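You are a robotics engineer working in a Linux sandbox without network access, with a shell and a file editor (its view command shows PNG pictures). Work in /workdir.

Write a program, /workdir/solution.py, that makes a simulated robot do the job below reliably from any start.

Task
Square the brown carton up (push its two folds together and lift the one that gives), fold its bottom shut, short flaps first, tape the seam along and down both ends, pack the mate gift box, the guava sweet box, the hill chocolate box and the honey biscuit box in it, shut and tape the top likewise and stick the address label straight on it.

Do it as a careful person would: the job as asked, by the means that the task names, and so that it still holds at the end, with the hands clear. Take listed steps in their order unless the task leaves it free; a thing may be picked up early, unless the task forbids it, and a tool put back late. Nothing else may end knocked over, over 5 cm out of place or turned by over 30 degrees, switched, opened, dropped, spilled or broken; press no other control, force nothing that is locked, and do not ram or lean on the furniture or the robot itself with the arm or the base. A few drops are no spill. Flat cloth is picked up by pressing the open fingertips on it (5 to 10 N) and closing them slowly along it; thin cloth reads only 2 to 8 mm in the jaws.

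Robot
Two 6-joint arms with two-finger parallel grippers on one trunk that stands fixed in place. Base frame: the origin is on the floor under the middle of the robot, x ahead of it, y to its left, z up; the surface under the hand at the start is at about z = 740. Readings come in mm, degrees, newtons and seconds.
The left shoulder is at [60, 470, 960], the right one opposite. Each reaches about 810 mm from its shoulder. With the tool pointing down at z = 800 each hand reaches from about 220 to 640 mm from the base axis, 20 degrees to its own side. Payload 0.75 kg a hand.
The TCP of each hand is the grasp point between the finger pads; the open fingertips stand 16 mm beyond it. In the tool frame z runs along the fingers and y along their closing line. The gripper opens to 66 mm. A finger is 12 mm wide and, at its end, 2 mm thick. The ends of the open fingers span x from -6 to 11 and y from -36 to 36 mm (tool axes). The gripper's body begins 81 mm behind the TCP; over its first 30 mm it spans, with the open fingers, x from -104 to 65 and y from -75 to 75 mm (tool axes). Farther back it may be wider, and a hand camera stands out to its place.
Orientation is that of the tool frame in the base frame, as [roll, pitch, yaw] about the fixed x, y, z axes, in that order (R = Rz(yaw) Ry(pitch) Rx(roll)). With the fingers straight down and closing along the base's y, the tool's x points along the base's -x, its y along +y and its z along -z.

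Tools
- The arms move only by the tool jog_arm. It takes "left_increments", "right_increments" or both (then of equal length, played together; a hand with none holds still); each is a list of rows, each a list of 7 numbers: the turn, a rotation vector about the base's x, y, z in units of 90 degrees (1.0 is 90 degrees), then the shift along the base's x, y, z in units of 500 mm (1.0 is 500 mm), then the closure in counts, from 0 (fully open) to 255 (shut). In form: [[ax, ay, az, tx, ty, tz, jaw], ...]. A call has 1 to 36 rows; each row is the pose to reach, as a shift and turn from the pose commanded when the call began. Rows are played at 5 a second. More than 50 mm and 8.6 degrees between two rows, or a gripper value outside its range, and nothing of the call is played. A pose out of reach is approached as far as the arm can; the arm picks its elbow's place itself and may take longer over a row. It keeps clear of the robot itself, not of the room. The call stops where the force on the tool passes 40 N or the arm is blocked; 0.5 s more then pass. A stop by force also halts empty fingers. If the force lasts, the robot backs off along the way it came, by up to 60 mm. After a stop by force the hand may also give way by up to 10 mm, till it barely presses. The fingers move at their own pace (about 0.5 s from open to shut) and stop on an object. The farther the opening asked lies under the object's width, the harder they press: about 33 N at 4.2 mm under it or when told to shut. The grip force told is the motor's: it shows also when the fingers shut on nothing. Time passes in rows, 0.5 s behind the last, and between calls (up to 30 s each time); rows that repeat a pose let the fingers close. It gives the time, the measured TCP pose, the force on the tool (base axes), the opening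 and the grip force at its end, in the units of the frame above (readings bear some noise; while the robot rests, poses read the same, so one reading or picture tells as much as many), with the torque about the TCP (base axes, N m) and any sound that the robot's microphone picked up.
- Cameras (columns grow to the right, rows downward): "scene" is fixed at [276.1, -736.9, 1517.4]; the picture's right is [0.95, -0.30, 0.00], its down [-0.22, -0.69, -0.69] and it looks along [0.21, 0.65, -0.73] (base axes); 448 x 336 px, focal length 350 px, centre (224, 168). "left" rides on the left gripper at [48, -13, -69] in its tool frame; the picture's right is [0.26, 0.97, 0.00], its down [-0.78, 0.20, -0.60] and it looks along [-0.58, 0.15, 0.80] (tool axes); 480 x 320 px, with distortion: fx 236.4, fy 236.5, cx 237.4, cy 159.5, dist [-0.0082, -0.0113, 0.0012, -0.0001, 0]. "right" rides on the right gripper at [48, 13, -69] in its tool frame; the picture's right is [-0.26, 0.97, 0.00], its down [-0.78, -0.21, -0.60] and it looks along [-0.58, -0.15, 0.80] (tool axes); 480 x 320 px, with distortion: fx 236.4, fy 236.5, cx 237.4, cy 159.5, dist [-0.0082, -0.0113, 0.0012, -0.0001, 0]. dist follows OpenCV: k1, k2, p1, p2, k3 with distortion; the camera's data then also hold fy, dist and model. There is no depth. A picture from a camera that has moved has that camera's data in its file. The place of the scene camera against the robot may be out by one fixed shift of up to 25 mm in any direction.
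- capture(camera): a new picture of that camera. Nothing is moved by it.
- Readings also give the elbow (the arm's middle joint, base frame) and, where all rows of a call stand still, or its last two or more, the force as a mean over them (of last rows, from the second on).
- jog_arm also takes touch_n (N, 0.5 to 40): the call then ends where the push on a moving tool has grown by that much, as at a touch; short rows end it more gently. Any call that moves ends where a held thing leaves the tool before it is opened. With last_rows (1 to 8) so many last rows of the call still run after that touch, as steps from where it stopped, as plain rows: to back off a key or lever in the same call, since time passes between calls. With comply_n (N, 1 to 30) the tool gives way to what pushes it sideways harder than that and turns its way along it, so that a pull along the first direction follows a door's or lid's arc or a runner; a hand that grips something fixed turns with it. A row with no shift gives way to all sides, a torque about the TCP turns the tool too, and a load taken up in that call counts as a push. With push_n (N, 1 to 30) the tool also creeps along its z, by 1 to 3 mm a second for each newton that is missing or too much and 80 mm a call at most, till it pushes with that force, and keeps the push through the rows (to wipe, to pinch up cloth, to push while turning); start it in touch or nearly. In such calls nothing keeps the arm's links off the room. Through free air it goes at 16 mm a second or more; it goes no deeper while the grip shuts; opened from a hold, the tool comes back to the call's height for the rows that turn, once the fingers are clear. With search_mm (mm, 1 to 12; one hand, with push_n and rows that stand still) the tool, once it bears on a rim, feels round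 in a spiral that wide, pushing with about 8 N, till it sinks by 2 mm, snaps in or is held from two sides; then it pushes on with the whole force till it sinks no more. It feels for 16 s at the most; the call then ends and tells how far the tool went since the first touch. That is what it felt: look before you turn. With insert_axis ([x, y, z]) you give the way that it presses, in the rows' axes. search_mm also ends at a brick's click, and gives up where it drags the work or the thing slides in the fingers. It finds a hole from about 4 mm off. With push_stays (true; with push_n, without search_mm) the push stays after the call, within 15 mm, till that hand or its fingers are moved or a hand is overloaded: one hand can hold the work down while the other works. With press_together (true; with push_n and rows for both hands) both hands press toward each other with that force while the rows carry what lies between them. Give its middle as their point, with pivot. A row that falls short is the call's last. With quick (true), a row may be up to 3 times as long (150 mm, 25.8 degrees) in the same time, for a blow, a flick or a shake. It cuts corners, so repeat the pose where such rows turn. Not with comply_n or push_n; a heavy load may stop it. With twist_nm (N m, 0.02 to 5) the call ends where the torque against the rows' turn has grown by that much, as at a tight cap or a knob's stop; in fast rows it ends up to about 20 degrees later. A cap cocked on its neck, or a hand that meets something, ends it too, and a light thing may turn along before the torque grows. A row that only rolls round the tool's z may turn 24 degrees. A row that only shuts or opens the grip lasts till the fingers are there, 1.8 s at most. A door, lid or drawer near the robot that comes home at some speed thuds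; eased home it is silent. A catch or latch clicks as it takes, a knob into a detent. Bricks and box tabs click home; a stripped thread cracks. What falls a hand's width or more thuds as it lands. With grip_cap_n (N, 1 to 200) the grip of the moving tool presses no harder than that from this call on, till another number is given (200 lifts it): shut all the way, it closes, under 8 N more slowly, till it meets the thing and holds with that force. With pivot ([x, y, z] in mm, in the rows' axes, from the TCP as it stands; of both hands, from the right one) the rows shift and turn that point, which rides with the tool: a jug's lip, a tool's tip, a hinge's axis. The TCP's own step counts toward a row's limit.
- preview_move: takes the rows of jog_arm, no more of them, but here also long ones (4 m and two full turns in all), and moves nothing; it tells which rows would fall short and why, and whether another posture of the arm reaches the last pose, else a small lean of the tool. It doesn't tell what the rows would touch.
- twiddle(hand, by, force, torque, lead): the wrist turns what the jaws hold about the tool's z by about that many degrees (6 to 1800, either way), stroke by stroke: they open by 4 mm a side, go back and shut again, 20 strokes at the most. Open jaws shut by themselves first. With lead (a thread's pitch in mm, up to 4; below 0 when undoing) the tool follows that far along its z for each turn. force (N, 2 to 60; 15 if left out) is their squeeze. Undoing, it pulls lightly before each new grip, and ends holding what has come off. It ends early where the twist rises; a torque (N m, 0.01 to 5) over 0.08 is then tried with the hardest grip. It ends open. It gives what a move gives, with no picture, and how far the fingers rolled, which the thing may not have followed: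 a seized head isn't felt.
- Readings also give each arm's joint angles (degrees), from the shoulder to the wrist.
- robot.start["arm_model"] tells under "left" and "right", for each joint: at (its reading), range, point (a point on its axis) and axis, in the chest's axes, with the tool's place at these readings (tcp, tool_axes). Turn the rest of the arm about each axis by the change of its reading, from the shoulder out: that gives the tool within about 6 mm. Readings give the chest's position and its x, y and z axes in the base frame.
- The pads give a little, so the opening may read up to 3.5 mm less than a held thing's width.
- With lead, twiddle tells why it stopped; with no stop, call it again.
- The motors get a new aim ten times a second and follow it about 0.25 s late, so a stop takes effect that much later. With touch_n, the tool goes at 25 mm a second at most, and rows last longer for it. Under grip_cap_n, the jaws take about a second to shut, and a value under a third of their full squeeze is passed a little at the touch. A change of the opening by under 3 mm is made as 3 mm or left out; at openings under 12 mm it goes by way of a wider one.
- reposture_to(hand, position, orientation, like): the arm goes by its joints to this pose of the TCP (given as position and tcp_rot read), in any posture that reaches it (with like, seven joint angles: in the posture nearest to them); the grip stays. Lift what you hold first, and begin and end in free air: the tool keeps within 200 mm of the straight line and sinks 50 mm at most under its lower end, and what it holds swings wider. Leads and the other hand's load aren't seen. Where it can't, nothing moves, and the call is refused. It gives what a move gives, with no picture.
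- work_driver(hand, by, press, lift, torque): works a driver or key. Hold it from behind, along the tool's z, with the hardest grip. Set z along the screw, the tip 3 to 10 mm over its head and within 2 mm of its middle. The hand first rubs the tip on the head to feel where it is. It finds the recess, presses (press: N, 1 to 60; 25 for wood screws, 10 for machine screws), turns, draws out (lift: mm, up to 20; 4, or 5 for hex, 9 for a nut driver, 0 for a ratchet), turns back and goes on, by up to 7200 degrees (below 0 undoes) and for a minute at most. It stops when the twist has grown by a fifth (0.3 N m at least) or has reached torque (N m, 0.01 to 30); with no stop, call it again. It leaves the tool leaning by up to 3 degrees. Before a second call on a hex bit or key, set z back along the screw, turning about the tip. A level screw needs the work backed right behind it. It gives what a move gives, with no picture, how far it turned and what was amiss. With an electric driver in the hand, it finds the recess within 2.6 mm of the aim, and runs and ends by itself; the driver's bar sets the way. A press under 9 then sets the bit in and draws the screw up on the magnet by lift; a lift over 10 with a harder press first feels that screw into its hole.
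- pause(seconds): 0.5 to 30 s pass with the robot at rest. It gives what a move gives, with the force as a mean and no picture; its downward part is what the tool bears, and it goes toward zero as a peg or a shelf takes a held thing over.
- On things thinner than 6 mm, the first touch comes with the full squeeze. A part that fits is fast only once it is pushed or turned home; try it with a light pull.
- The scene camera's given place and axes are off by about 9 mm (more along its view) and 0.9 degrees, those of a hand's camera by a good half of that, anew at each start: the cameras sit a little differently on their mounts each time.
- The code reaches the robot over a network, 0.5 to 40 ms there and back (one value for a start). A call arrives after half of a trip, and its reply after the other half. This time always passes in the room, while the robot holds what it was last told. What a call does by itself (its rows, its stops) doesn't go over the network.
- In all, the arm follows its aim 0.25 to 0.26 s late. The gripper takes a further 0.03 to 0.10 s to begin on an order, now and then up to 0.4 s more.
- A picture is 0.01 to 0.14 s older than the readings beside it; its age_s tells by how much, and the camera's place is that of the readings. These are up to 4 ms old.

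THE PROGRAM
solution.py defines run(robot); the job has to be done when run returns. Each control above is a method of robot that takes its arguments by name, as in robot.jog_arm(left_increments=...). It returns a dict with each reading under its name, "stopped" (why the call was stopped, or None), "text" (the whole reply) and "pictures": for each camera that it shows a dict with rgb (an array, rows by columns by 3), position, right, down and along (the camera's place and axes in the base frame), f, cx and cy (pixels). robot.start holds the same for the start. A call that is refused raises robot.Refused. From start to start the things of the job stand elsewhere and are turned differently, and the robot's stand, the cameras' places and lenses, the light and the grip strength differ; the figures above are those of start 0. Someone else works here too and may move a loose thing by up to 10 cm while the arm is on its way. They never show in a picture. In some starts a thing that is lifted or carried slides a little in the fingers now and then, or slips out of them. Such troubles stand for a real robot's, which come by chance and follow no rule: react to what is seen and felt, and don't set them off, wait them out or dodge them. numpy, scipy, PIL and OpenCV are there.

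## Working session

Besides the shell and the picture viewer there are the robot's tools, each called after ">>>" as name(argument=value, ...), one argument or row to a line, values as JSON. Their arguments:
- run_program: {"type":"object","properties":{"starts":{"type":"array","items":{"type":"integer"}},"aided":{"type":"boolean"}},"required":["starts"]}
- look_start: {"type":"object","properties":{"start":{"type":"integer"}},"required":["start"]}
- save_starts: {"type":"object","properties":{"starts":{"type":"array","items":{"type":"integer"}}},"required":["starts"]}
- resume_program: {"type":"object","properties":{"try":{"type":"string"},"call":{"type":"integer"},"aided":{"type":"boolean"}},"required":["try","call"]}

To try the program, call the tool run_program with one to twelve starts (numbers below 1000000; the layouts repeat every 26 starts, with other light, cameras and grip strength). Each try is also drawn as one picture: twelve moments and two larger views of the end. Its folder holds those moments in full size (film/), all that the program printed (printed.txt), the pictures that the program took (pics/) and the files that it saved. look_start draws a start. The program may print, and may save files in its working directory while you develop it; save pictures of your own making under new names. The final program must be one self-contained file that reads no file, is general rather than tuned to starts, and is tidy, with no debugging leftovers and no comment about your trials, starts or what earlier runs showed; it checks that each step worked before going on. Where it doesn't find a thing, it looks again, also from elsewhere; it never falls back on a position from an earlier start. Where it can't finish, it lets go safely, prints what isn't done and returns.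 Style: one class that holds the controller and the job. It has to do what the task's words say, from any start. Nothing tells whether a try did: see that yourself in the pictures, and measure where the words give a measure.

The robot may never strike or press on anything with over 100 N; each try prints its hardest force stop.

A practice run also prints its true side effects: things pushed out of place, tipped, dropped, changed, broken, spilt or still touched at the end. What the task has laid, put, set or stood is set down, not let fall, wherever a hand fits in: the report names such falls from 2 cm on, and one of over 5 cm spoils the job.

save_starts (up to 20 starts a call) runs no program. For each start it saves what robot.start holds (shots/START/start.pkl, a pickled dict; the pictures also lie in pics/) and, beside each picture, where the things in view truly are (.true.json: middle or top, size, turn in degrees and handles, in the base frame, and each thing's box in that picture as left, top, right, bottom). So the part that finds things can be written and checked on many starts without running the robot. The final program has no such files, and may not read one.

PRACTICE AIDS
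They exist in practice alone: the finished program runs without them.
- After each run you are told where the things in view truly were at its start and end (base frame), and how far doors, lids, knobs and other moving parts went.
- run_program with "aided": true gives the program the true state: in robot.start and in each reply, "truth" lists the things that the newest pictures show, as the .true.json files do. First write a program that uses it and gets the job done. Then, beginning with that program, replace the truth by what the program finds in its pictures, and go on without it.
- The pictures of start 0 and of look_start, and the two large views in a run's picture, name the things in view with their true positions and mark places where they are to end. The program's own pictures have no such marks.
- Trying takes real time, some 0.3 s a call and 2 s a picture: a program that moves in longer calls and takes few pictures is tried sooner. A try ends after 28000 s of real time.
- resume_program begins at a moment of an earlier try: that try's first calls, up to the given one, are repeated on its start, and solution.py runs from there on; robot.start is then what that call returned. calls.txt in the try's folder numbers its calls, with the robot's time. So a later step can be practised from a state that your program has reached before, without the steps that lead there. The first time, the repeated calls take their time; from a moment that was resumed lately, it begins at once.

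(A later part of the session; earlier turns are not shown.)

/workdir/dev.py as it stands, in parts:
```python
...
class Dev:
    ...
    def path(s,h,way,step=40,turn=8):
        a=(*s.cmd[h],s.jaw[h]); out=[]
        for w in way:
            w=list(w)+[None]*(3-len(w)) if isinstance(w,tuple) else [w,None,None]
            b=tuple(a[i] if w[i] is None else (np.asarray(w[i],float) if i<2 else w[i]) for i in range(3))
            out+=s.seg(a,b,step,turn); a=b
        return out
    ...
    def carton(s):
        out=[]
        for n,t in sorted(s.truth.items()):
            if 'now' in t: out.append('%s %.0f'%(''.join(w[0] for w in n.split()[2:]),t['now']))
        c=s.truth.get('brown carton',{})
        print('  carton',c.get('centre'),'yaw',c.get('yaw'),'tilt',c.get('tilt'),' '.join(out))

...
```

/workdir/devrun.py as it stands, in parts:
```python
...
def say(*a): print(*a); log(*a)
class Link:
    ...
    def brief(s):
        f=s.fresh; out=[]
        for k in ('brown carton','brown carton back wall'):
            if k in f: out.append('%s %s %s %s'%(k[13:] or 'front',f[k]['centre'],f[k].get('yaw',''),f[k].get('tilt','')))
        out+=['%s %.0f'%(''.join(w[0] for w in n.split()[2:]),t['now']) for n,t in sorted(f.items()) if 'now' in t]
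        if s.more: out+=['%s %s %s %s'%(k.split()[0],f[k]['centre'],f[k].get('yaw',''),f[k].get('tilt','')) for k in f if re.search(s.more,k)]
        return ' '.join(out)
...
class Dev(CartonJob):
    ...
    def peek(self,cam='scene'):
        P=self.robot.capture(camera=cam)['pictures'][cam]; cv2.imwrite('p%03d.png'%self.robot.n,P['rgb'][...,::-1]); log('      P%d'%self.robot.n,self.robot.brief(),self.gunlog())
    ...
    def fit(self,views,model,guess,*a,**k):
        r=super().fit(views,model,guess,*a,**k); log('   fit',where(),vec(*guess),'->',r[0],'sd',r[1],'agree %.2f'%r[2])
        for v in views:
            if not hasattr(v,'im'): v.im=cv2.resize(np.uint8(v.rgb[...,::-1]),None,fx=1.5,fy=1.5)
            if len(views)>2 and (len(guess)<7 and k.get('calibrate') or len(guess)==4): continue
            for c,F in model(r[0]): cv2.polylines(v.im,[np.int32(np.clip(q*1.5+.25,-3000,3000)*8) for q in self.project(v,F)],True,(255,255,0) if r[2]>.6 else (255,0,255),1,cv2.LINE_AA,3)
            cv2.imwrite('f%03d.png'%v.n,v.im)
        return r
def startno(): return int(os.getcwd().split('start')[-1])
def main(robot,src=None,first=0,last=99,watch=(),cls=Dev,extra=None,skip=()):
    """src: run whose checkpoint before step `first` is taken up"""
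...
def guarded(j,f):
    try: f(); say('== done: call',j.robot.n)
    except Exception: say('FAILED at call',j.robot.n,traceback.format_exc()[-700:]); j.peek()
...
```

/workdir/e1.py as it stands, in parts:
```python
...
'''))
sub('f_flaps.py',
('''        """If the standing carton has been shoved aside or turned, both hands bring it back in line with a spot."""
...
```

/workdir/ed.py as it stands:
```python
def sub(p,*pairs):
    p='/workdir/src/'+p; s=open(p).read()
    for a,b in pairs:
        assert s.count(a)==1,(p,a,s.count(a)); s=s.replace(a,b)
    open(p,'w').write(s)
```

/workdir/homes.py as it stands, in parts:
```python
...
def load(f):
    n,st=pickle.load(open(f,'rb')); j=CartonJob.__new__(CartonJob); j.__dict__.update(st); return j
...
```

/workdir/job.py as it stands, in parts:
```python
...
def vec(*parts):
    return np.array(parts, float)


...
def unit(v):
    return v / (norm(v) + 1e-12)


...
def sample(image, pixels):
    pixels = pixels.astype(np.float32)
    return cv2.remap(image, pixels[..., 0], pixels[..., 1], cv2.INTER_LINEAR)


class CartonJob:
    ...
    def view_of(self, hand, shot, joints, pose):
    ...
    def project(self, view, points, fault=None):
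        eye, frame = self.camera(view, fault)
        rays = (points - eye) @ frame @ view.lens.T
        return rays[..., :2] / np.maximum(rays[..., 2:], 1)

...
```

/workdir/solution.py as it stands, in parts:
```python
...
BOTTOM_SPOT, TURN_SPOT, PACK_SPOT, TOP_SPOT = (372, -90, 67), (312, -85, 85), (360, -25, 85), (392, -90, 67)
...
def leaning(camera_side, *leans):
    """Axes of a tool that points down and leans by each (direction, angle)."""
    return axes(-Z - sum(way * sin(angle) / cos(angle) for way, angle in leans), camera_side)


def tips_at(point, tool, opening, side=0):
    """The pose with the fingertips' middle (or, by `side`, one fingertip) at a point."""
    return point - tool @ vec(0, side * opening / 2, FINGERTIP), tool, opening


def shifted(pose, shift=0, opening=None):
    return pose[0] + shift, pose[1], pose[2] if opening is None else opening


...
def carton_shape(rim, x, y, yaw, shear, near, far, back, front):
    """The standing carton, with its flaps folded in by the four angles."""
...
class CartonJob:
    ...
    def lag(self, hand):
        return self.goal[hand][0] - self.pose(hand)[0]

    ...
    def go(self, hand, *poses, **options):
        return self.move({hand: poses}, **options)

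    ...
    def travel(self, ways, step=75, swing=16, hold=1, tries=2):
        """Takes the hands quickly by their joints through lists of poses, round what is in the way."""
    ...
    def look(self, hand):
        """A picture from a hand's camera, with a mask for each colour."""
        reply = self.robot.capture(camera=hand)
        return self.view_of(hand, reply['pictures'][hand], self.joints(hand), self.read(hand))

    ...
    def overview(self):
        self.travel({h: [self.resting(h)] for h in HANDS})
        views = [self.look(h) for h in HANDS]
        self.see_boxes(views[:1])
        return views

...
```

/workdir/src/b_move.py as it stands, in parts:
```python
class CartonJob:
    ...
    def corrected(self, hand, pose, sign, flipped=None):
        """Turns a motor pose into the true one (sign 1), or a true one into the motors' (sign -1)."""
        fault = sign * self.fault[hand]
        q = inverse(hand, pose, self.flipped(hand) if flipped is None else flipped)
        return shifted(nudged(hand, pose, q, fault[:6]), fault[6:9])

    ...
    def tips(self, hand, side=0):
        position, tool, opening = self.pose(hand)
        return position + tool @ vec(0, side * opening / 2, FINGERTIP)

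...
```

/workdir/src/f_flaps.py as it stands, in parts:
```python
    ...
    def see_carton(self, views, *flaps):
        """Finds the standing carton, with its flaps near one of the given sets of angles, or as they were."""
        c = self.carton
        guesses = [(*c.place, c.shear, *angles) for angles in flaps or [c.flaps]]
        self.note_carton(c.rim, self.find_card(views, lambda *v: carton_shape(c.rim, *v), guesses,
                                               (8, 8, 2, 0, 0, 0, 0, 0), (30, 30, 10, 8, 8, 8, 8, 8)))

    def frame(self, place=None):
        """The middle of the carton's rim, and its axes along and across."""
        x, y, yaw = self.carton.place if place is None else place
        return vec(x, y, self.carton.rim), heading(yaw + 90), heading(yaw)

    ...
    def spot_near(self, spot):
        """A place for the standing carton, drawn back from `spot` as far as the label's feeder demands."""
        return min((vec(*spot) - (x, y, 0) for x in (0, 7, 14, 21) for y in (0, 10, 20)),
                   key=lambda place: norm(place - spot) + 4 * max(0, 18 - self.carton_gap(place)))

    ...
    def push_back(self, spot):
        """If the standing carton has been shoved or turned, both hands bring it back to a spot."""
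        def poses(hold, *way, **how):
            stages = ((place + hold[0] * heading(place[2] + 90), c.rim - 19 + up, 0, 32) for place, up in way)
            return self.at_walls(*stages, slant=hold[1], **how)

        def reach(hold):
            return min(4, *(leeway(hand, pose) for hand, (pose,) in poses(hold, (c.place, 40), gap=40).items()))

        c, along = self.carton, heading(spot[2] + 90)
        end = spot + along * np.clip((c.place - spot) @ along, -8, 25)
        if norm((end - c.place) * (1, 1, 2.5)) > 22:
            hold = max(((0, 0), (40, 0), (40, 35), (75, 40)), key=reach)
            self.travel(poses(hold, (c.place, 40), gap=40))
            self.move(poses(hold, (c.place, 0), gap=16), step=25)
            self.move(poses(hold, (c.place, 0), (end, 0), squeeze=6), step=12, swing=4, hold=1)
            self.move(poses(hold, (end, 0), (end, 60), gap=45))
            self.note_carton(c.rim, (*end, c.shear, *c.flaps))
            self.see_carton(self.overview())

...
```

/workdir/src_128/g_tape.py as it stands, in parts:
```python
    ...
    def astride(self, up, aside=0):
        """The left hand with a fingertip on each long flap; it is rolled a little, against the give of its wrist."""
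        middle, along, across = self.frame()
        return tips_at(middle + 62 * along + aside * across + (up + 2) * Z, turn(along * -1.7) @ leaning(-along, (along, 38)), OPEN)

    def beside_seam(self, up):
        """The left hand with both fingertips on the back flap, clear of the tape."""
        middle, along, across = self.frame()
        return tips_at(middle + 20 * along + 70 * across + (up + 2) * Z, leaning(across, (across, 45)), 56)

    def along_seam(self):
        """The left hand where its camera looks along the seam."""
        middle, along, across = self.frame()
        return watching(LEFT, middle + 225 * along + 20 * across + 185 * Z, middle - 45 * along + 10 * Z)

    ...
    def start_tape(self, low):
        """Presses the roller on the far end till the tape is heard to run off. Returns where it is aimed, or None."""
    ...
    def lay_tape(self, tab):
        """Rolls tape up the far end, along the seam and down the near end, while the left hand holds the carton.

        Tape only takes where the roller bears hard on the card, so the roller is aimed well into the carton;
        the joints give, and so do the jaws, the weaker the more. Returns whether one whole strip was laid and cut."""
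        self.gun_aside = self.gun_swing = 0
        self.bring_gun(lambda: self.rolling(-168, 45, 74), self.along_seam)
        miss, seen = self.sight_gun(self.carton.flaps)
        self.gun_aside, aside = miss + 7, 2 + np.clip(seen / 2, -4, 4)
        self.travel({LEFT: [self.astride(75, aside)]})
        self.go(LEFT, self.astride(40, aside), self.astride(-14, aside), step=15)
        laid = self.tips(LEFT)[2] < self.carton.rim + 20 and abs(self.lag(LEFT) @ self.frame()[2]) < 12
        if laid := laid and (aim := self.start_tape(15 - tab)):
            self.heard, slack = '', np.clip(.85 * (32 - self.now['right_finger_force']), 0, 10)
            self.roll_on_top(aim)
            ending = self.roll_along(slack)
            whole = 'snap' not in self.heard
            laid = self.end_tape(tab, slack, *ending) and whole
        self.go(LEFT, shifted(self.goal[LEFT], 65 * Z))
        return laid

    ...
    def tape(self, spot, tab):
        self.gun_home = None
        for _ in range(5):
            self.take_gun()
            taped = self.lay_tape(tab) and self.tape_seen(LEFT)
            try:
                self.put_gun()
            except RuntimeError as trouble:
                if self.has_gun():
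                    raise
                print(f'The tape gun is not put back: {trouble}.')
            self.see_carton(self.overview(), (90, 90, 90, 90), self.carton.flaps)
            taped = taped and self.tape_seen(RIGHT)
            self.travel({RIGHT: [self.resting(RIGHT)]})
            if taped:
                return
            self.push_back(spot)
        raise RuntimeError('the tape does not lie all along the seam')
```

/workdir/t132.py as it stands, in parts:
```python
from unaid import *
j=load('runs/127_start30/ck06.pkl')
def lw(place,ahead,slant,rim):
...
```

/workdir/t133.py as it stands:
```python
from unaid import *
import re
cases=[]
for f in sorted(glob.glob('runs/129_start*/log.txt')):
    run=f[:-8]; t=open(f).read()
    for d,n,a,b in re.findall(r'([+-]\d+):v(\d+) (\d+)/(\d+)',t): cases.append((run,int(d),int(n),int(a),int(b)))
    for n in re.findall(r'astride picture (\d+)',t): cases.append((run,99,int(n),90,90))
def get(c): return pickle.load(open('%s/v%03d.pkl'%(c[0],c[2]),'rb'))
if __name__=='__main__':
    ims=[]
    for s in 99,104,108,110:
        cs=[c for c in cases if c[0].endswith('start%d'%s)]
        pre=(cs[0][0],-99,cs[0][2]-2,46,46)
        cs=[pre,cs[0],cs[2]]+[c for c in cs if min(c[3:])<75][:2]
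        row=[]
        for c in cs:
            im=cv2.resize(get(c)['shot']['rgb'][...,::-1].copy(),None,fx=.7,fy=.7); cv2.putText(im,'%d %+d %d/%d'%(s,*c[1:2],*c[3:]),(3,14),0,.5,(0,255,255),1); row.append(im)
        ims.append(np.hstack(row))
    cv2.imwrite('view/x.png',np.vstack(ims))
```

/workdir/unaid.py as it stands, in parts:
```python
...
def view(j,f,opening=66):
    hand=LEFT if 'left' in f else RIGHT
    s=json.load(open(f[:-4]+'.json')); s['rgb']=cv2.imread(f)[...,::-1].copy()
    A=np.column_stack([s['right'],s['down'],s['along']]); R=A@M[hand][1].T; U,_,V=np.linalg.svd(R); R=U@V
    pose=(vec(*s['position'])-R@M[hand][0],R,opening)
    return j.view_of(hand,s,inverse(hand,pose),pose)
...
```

View /workdir/view/x.png

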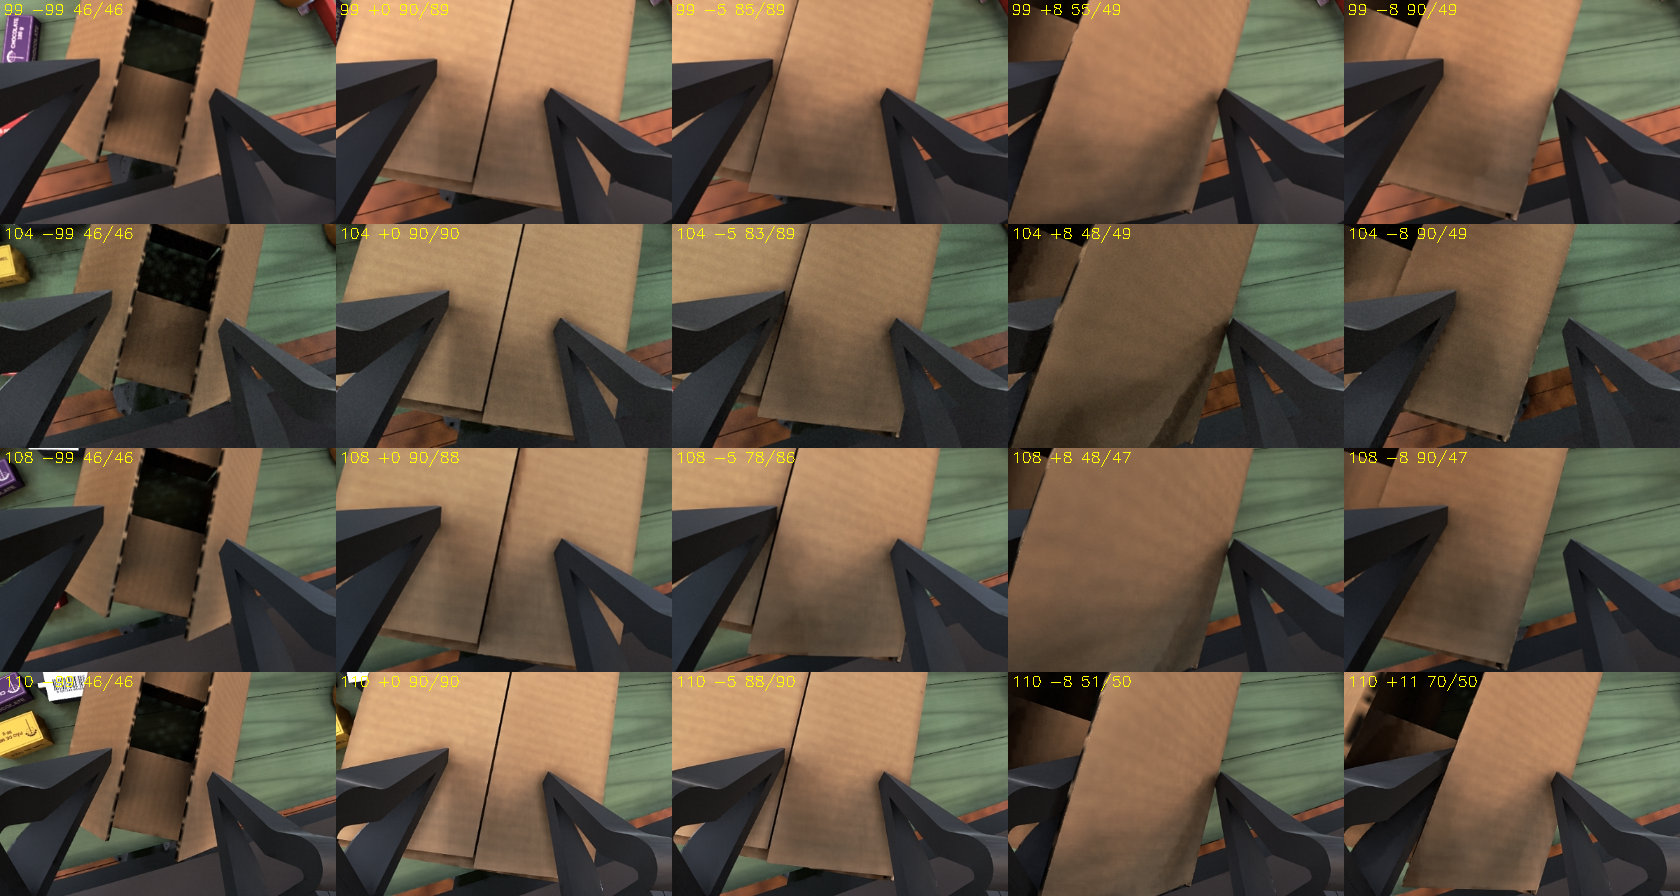

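```bash
cd /workdir; cat > t134.py <<'E'
from t133 import *
J={}
def jv(c):
    if c[0] not in J: J[c[0]]=load(c[0]+'/ck06.pkl')
    j=J[c[0]]; d=get(c); j.fault=d['fault']; j.table_tint=d['tint']; return j,j.view_of(d['hand'],d['shot'],d['joints'],d['pose']),d
ims=[]
for c in cases:
    j,v,d=jv(c); p,R,w=j.corrected(LEFT,d['pose'],1,False); tips=p+R[:,2]*16
    across=R[:,1]*(1,1,0); across=unit(across*np.sign(across[1])); along=np.cross(Z,across); o=vec(*tips[:2],j.carton.rim+2)
    xs=np.arange(-100,101,4)
    pts=o-30*along+xs[:,None]*across; px=j.project(v,pts)
    card=sample(np.maximum(v.masks['card'],v.masks['orange']),px[None])[0]; inside=(px>1).all(1)&(px<(478,318)).all(1)
    print(c[0][-3:],'%+3d'%c[1],c[3:],''.join(' ' if not i else '#' if a>.5 else '.' for a,i in zip(card,inside)))
    if c[1]==99:
        im=np.uint8(v.rgb[...,::-1]).copy()
        for q in px: cv2.circle(im,tuple(np.int32(q)),1,(0,255,255),-1)
        cv2.putText(im,c[0][-3:],(3,300),0,.8,(0,255,255),2); ims.append(cv2.resize(im,None,fx=.6,fy=.6))
while len(ims)%5: ims.append(ims[0]*0)
cv2.imwrite('view/x.png',np.vstack([np.hstack(ims[k:k+5]) for k in range(0,len(ims),5)]))
E
python t134.py
```

```text
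100  +0 (90, 90) ...#############################################   
100  +5 (90, 90) .##############################################.   
100  -5 (90, 90) ......##########################################   
100  +8 (90, 90) .##############################################.   
100  -8 (50, 50) ................###############################    
100 +11 (50, 50) ................###########################...     
100 +99 (90, 90) ..##############################################   
101  +0 (90, 90) ....###########################################... 
101  +5 (90, 90) ...###########################################.... 
101  -5 (90, 90) .......########################################### 
101  +8 (90, 90) ..############################################.... 
101  -8 (50, 50) ................#######################.........   
101 +11 (49, 50) ................#######################.........   
101 +99 (90, 90) ...############################################..  
102 +99 (90, 90) .....############################################  
103  +0 (90, 90) ....########################################       
103  +5 (90, 90) ..#########################################        
103  -5 (90, 90) ......#####################################        
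103  +8 (90, 90) ..#########################################        
103  -8 (50, 50) .................#########################         
103 +11 (55, 50) ...............###########################...      
103 +99 (90, 90) ...#########################################       
104  +0 (90, 90) ...#############################################.  
104  +5 (90, 90) ..#############################################..  
104  -5 (83, 89) ..........######################################## 
104  +8 (48, 49) ................#########################.....#    
104  -8 (90, 49) ...................#######################.......  
104 +99 (90, 90) ...#############################################.  
105  +0 (90, 88) ...#############################################.. 
105  +5 (90, 89) ..#############################################..  
105  -5 (89, 89) ......############################################ 
105  +8 (90, 88) .#############################################.... 
105  -8 (49, 49) ................#############################.##   
105 +11 (78, 49) ...........#######################....#############
105 +99 (90, 90) ...#############################################.. 
106  +0 (90, 89) ...#######################################         
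106  +5 (90, 89) ..########################################         
106  -5 (82, 87) ..........##################################       
106  +8 (90, 89) ....######################################         
106  -8 (49, 49)  ...............########################           
106 +11 (48, 49)  ...............#########################          
106 +99 (90, 90) ...########################################        
107  +0 (90, 90) ....#############################################..
107  +5 (90, 90) ..#############################################....
107  -5 (90, 90) ......#############################################
107  +8 (90, 90) ..#############################################....
107  -8 (50, 50) ................###########################...#### 
107 +11 (58, 50) ..............#######################..####......##
107 +99 (90, 90) ...#############################################...
108  +0 (90, 88) ...##########################################      
108  +5 (90, 88) ..###########################################      
108  -5 (78, 86) ...........####################################    
108  +8 (48, 47) .................##########################        
108  -8 (90, 47) ....................#######################        
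108 +99 (90, 90) ...###########################################     
108 +99 (90, 90) ...#########################################       
109  +0 (90, 90) ....############################################.  
109  +5 (90, 90) ...############################################..  
109  -5 (90, 90) .......########################################### 
109  +8 (90, 90) ...############################################... 
109  -8 (82, 89) ...........########################################
109 +11 (90, 90) .....############################################  
109 -11 (51, 51) .................########################.......   
109 +14 (65, 51) .............#######################.........######
109 +99 (90, 90) ....############################################.. 
110  +0 (90, 90) ....#############################################..
110  +5 (90, 90) ..#############################################....
110  -5 (88, 90) ..........#########################################
110  +8 (90, 90) .....#############################################.
110  -8 (51, 50) ................#######################.##.......##
110 +11 (70, 50) ...........#######################....###....######
110 +99 (90, 90) ...#############################################...
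t99  +0 (90, 89) ...############################################    
t99  +5 (90, 90) ..############################################     
t99  -5 (85, 89) ...........####################################    
t99  +8 (55, 49) ...............##########################....##    
t99  -8 (90, 49) .................#######################...###     
t99 +99 (90, 90) ...###########################################     
```

View /workdir/view/x.png

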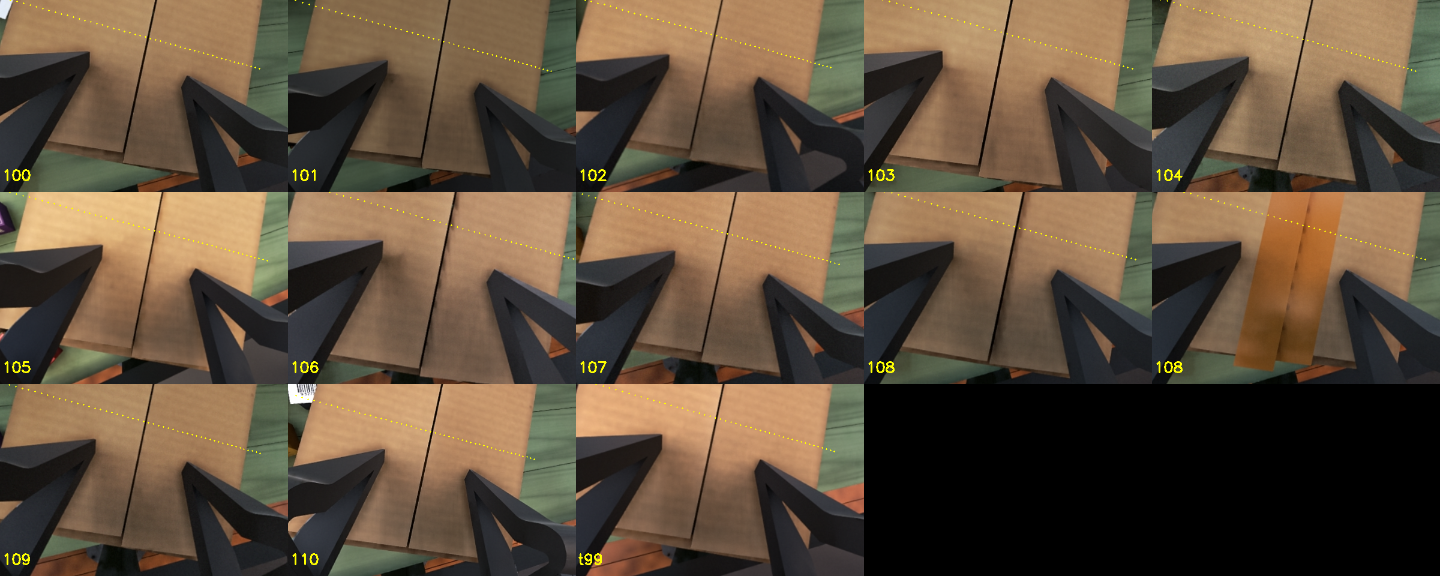

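```bash
cd /workdir; cat > e2.py <<'E'
from ed import sub
sub('g_tape.py',
('''    def beside_seam(self, up):
''','''    def holds_shut(self, aside):
        """Sets the left hand astride the seam; returns whether it then sees both flaps lie flat under its fingers."""
        self.travel({LEFT: [self.astride(75, aside)]})
        self.go(LEFT, self.astride(40, aside), self.astride(-14, aside), step=15)
        view, (middle, along, across) = self.look(LEFT), self.frame()
        line = vec(*self.tips(LEFT)[:2], middle[2] + 2) - 30 * along + np.linspace(-68 * across, 56 * across, 32)
        shut = np.max([view.masks[colour] for colour in ('card', 'orange', 'red', 'white')], 0)  # also bright or shaded tape
        return self.tips(LEFT)[2] < middle[2] + 20 and sample(shut, self.project(view, line)[None]).mean() > .92

    def beside_seam(self, up):
'''),
('''        self.gun_aside, aside = miss + 7, 2 + np.clip(seen / 2, -4, 4)
        self.travel({LEFT: [self.astride(75, aside)]})
        self.go(LEFT, self.astride(40, aside), self.astride(-14, aside), step=15)
        laid = self.tips(LEFT)[2] < self.carton.rim + 20 and abs(self.lag(LEFT) @ self.frame()[2]) < 12
        if laid := laid and (aim := self.start_tape(15 - tab)):
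''','''        self.gun_aside = miss + 7
        if laid := self.holds_shut(5.5 + np.clip(seen / 2, -4, 4)) and (aim := self.start_tape(15 - tab)):
            self.carton.flaps[:] = 90
'''),
('''            self.see_carton(self.overview(), (90, 90, 90, 90), self.carton.flaps)
''','''            self.see_carton(self.overview(), self.carton.flaps, (88, 88, 46, 46))
'''))
sub('f_flaps.py',
('''            hold = max(((0, 0), (40, 0), (40, 35), (75, 40)), key=reach)
''','''            hold = max(((0, 0), (40, 0), (40, 35), (75, 40)), key=reach)
            squeeze = 14 if c.flaps.min() > 30 else 2  # the walls only bear it while the short flaps are in
'''),
('(end, 0), squeeze=6)','(end, 0), squeeze=squeeze)'))
E
PYTHONPATH=. python e2.py && sh build.sh && cat > stage_ast2.py <<'E'
import sys; sys.path.insert(0,"/workdir")
from devrun import *
def probe(j):
    c=j.carton; j.travel({LEFT:[j.along_seam()]}); view=j.look(LEFT)
    place,_,a=j.fit([view],lambda v:[('card',carton_shape(c.rim,*v,0,*c.flaps))],c.place,(12,12,4),(20,12,6,4))
    seen=(place-c.place)@j.frame()[2]; c.place[2]=(c.place[2]+place[2])/2; base=5.5+np.clip(seen/2,-4,4); out=[]
    for d in 0,6,9,12,15,18:
        j.travel({LEFT:[j.along_seam()]})
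        ok=j.holds_shut(base+d); n=j.robot.n; T=j.robot.truth
        if 'brown carton back bottom flap' not in j.robot.fresh or 'brown carton front bottom flap' not in j.robot.fresh: j.peek()
        fl=[T['brown carton %s bottom flap'%k]['now'] for k in ('back','front')]
        out.append('%+d:v%d %.0f/%.0f %s'%(d,n,*fl,ok))
        j.go(LEFT,shifted(j.goal[LEFT],65*Z))
        if min(fl)<75: break
    say('seen %.1f'%seen,' | '.join(out))
    j.see_carton(j.overview()); say('after',j.carton.place,j.carton.flaps)
    j.push_back(j.spot_near(BOTTOM_SPOT)); say('back',j.carton.place,j.spot_near(BOTTOM_SPOT))
def shove(j):
    middle,along,across=j.frame(); off=(60,0,-60)[startno()%3]
    def p(d,up): return tips_at(middle+d*along+off*across+up*Z,leaning(-along,(along,50)),0)
    j.travel({LEFT:[p(150,90)]}); j.go(LEFT,p(140,-60),p(122-(70,60,55)[startno()%3],-60),step=12); j.go(LEFT,p(150,-60),p(160,80))
    j.see_carton(j.overview()); say('shoved',j.carton.place,j.carton.shear,j.carton.flaps,j.robot.brief()[:40])
    j.push_back(j.spot_near(BOTTOM_SPOT)); say('back',j.carton.place,j.carton.shear,j.carton.flaps,j.robot.brief()[:40])
def run(robot):
    j=main(robot,last=5)
    guarded(j,lambda:(probe(j),shove(j)))
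E
cp stage_ast2.py solution.py
```

```text
(no output)
```

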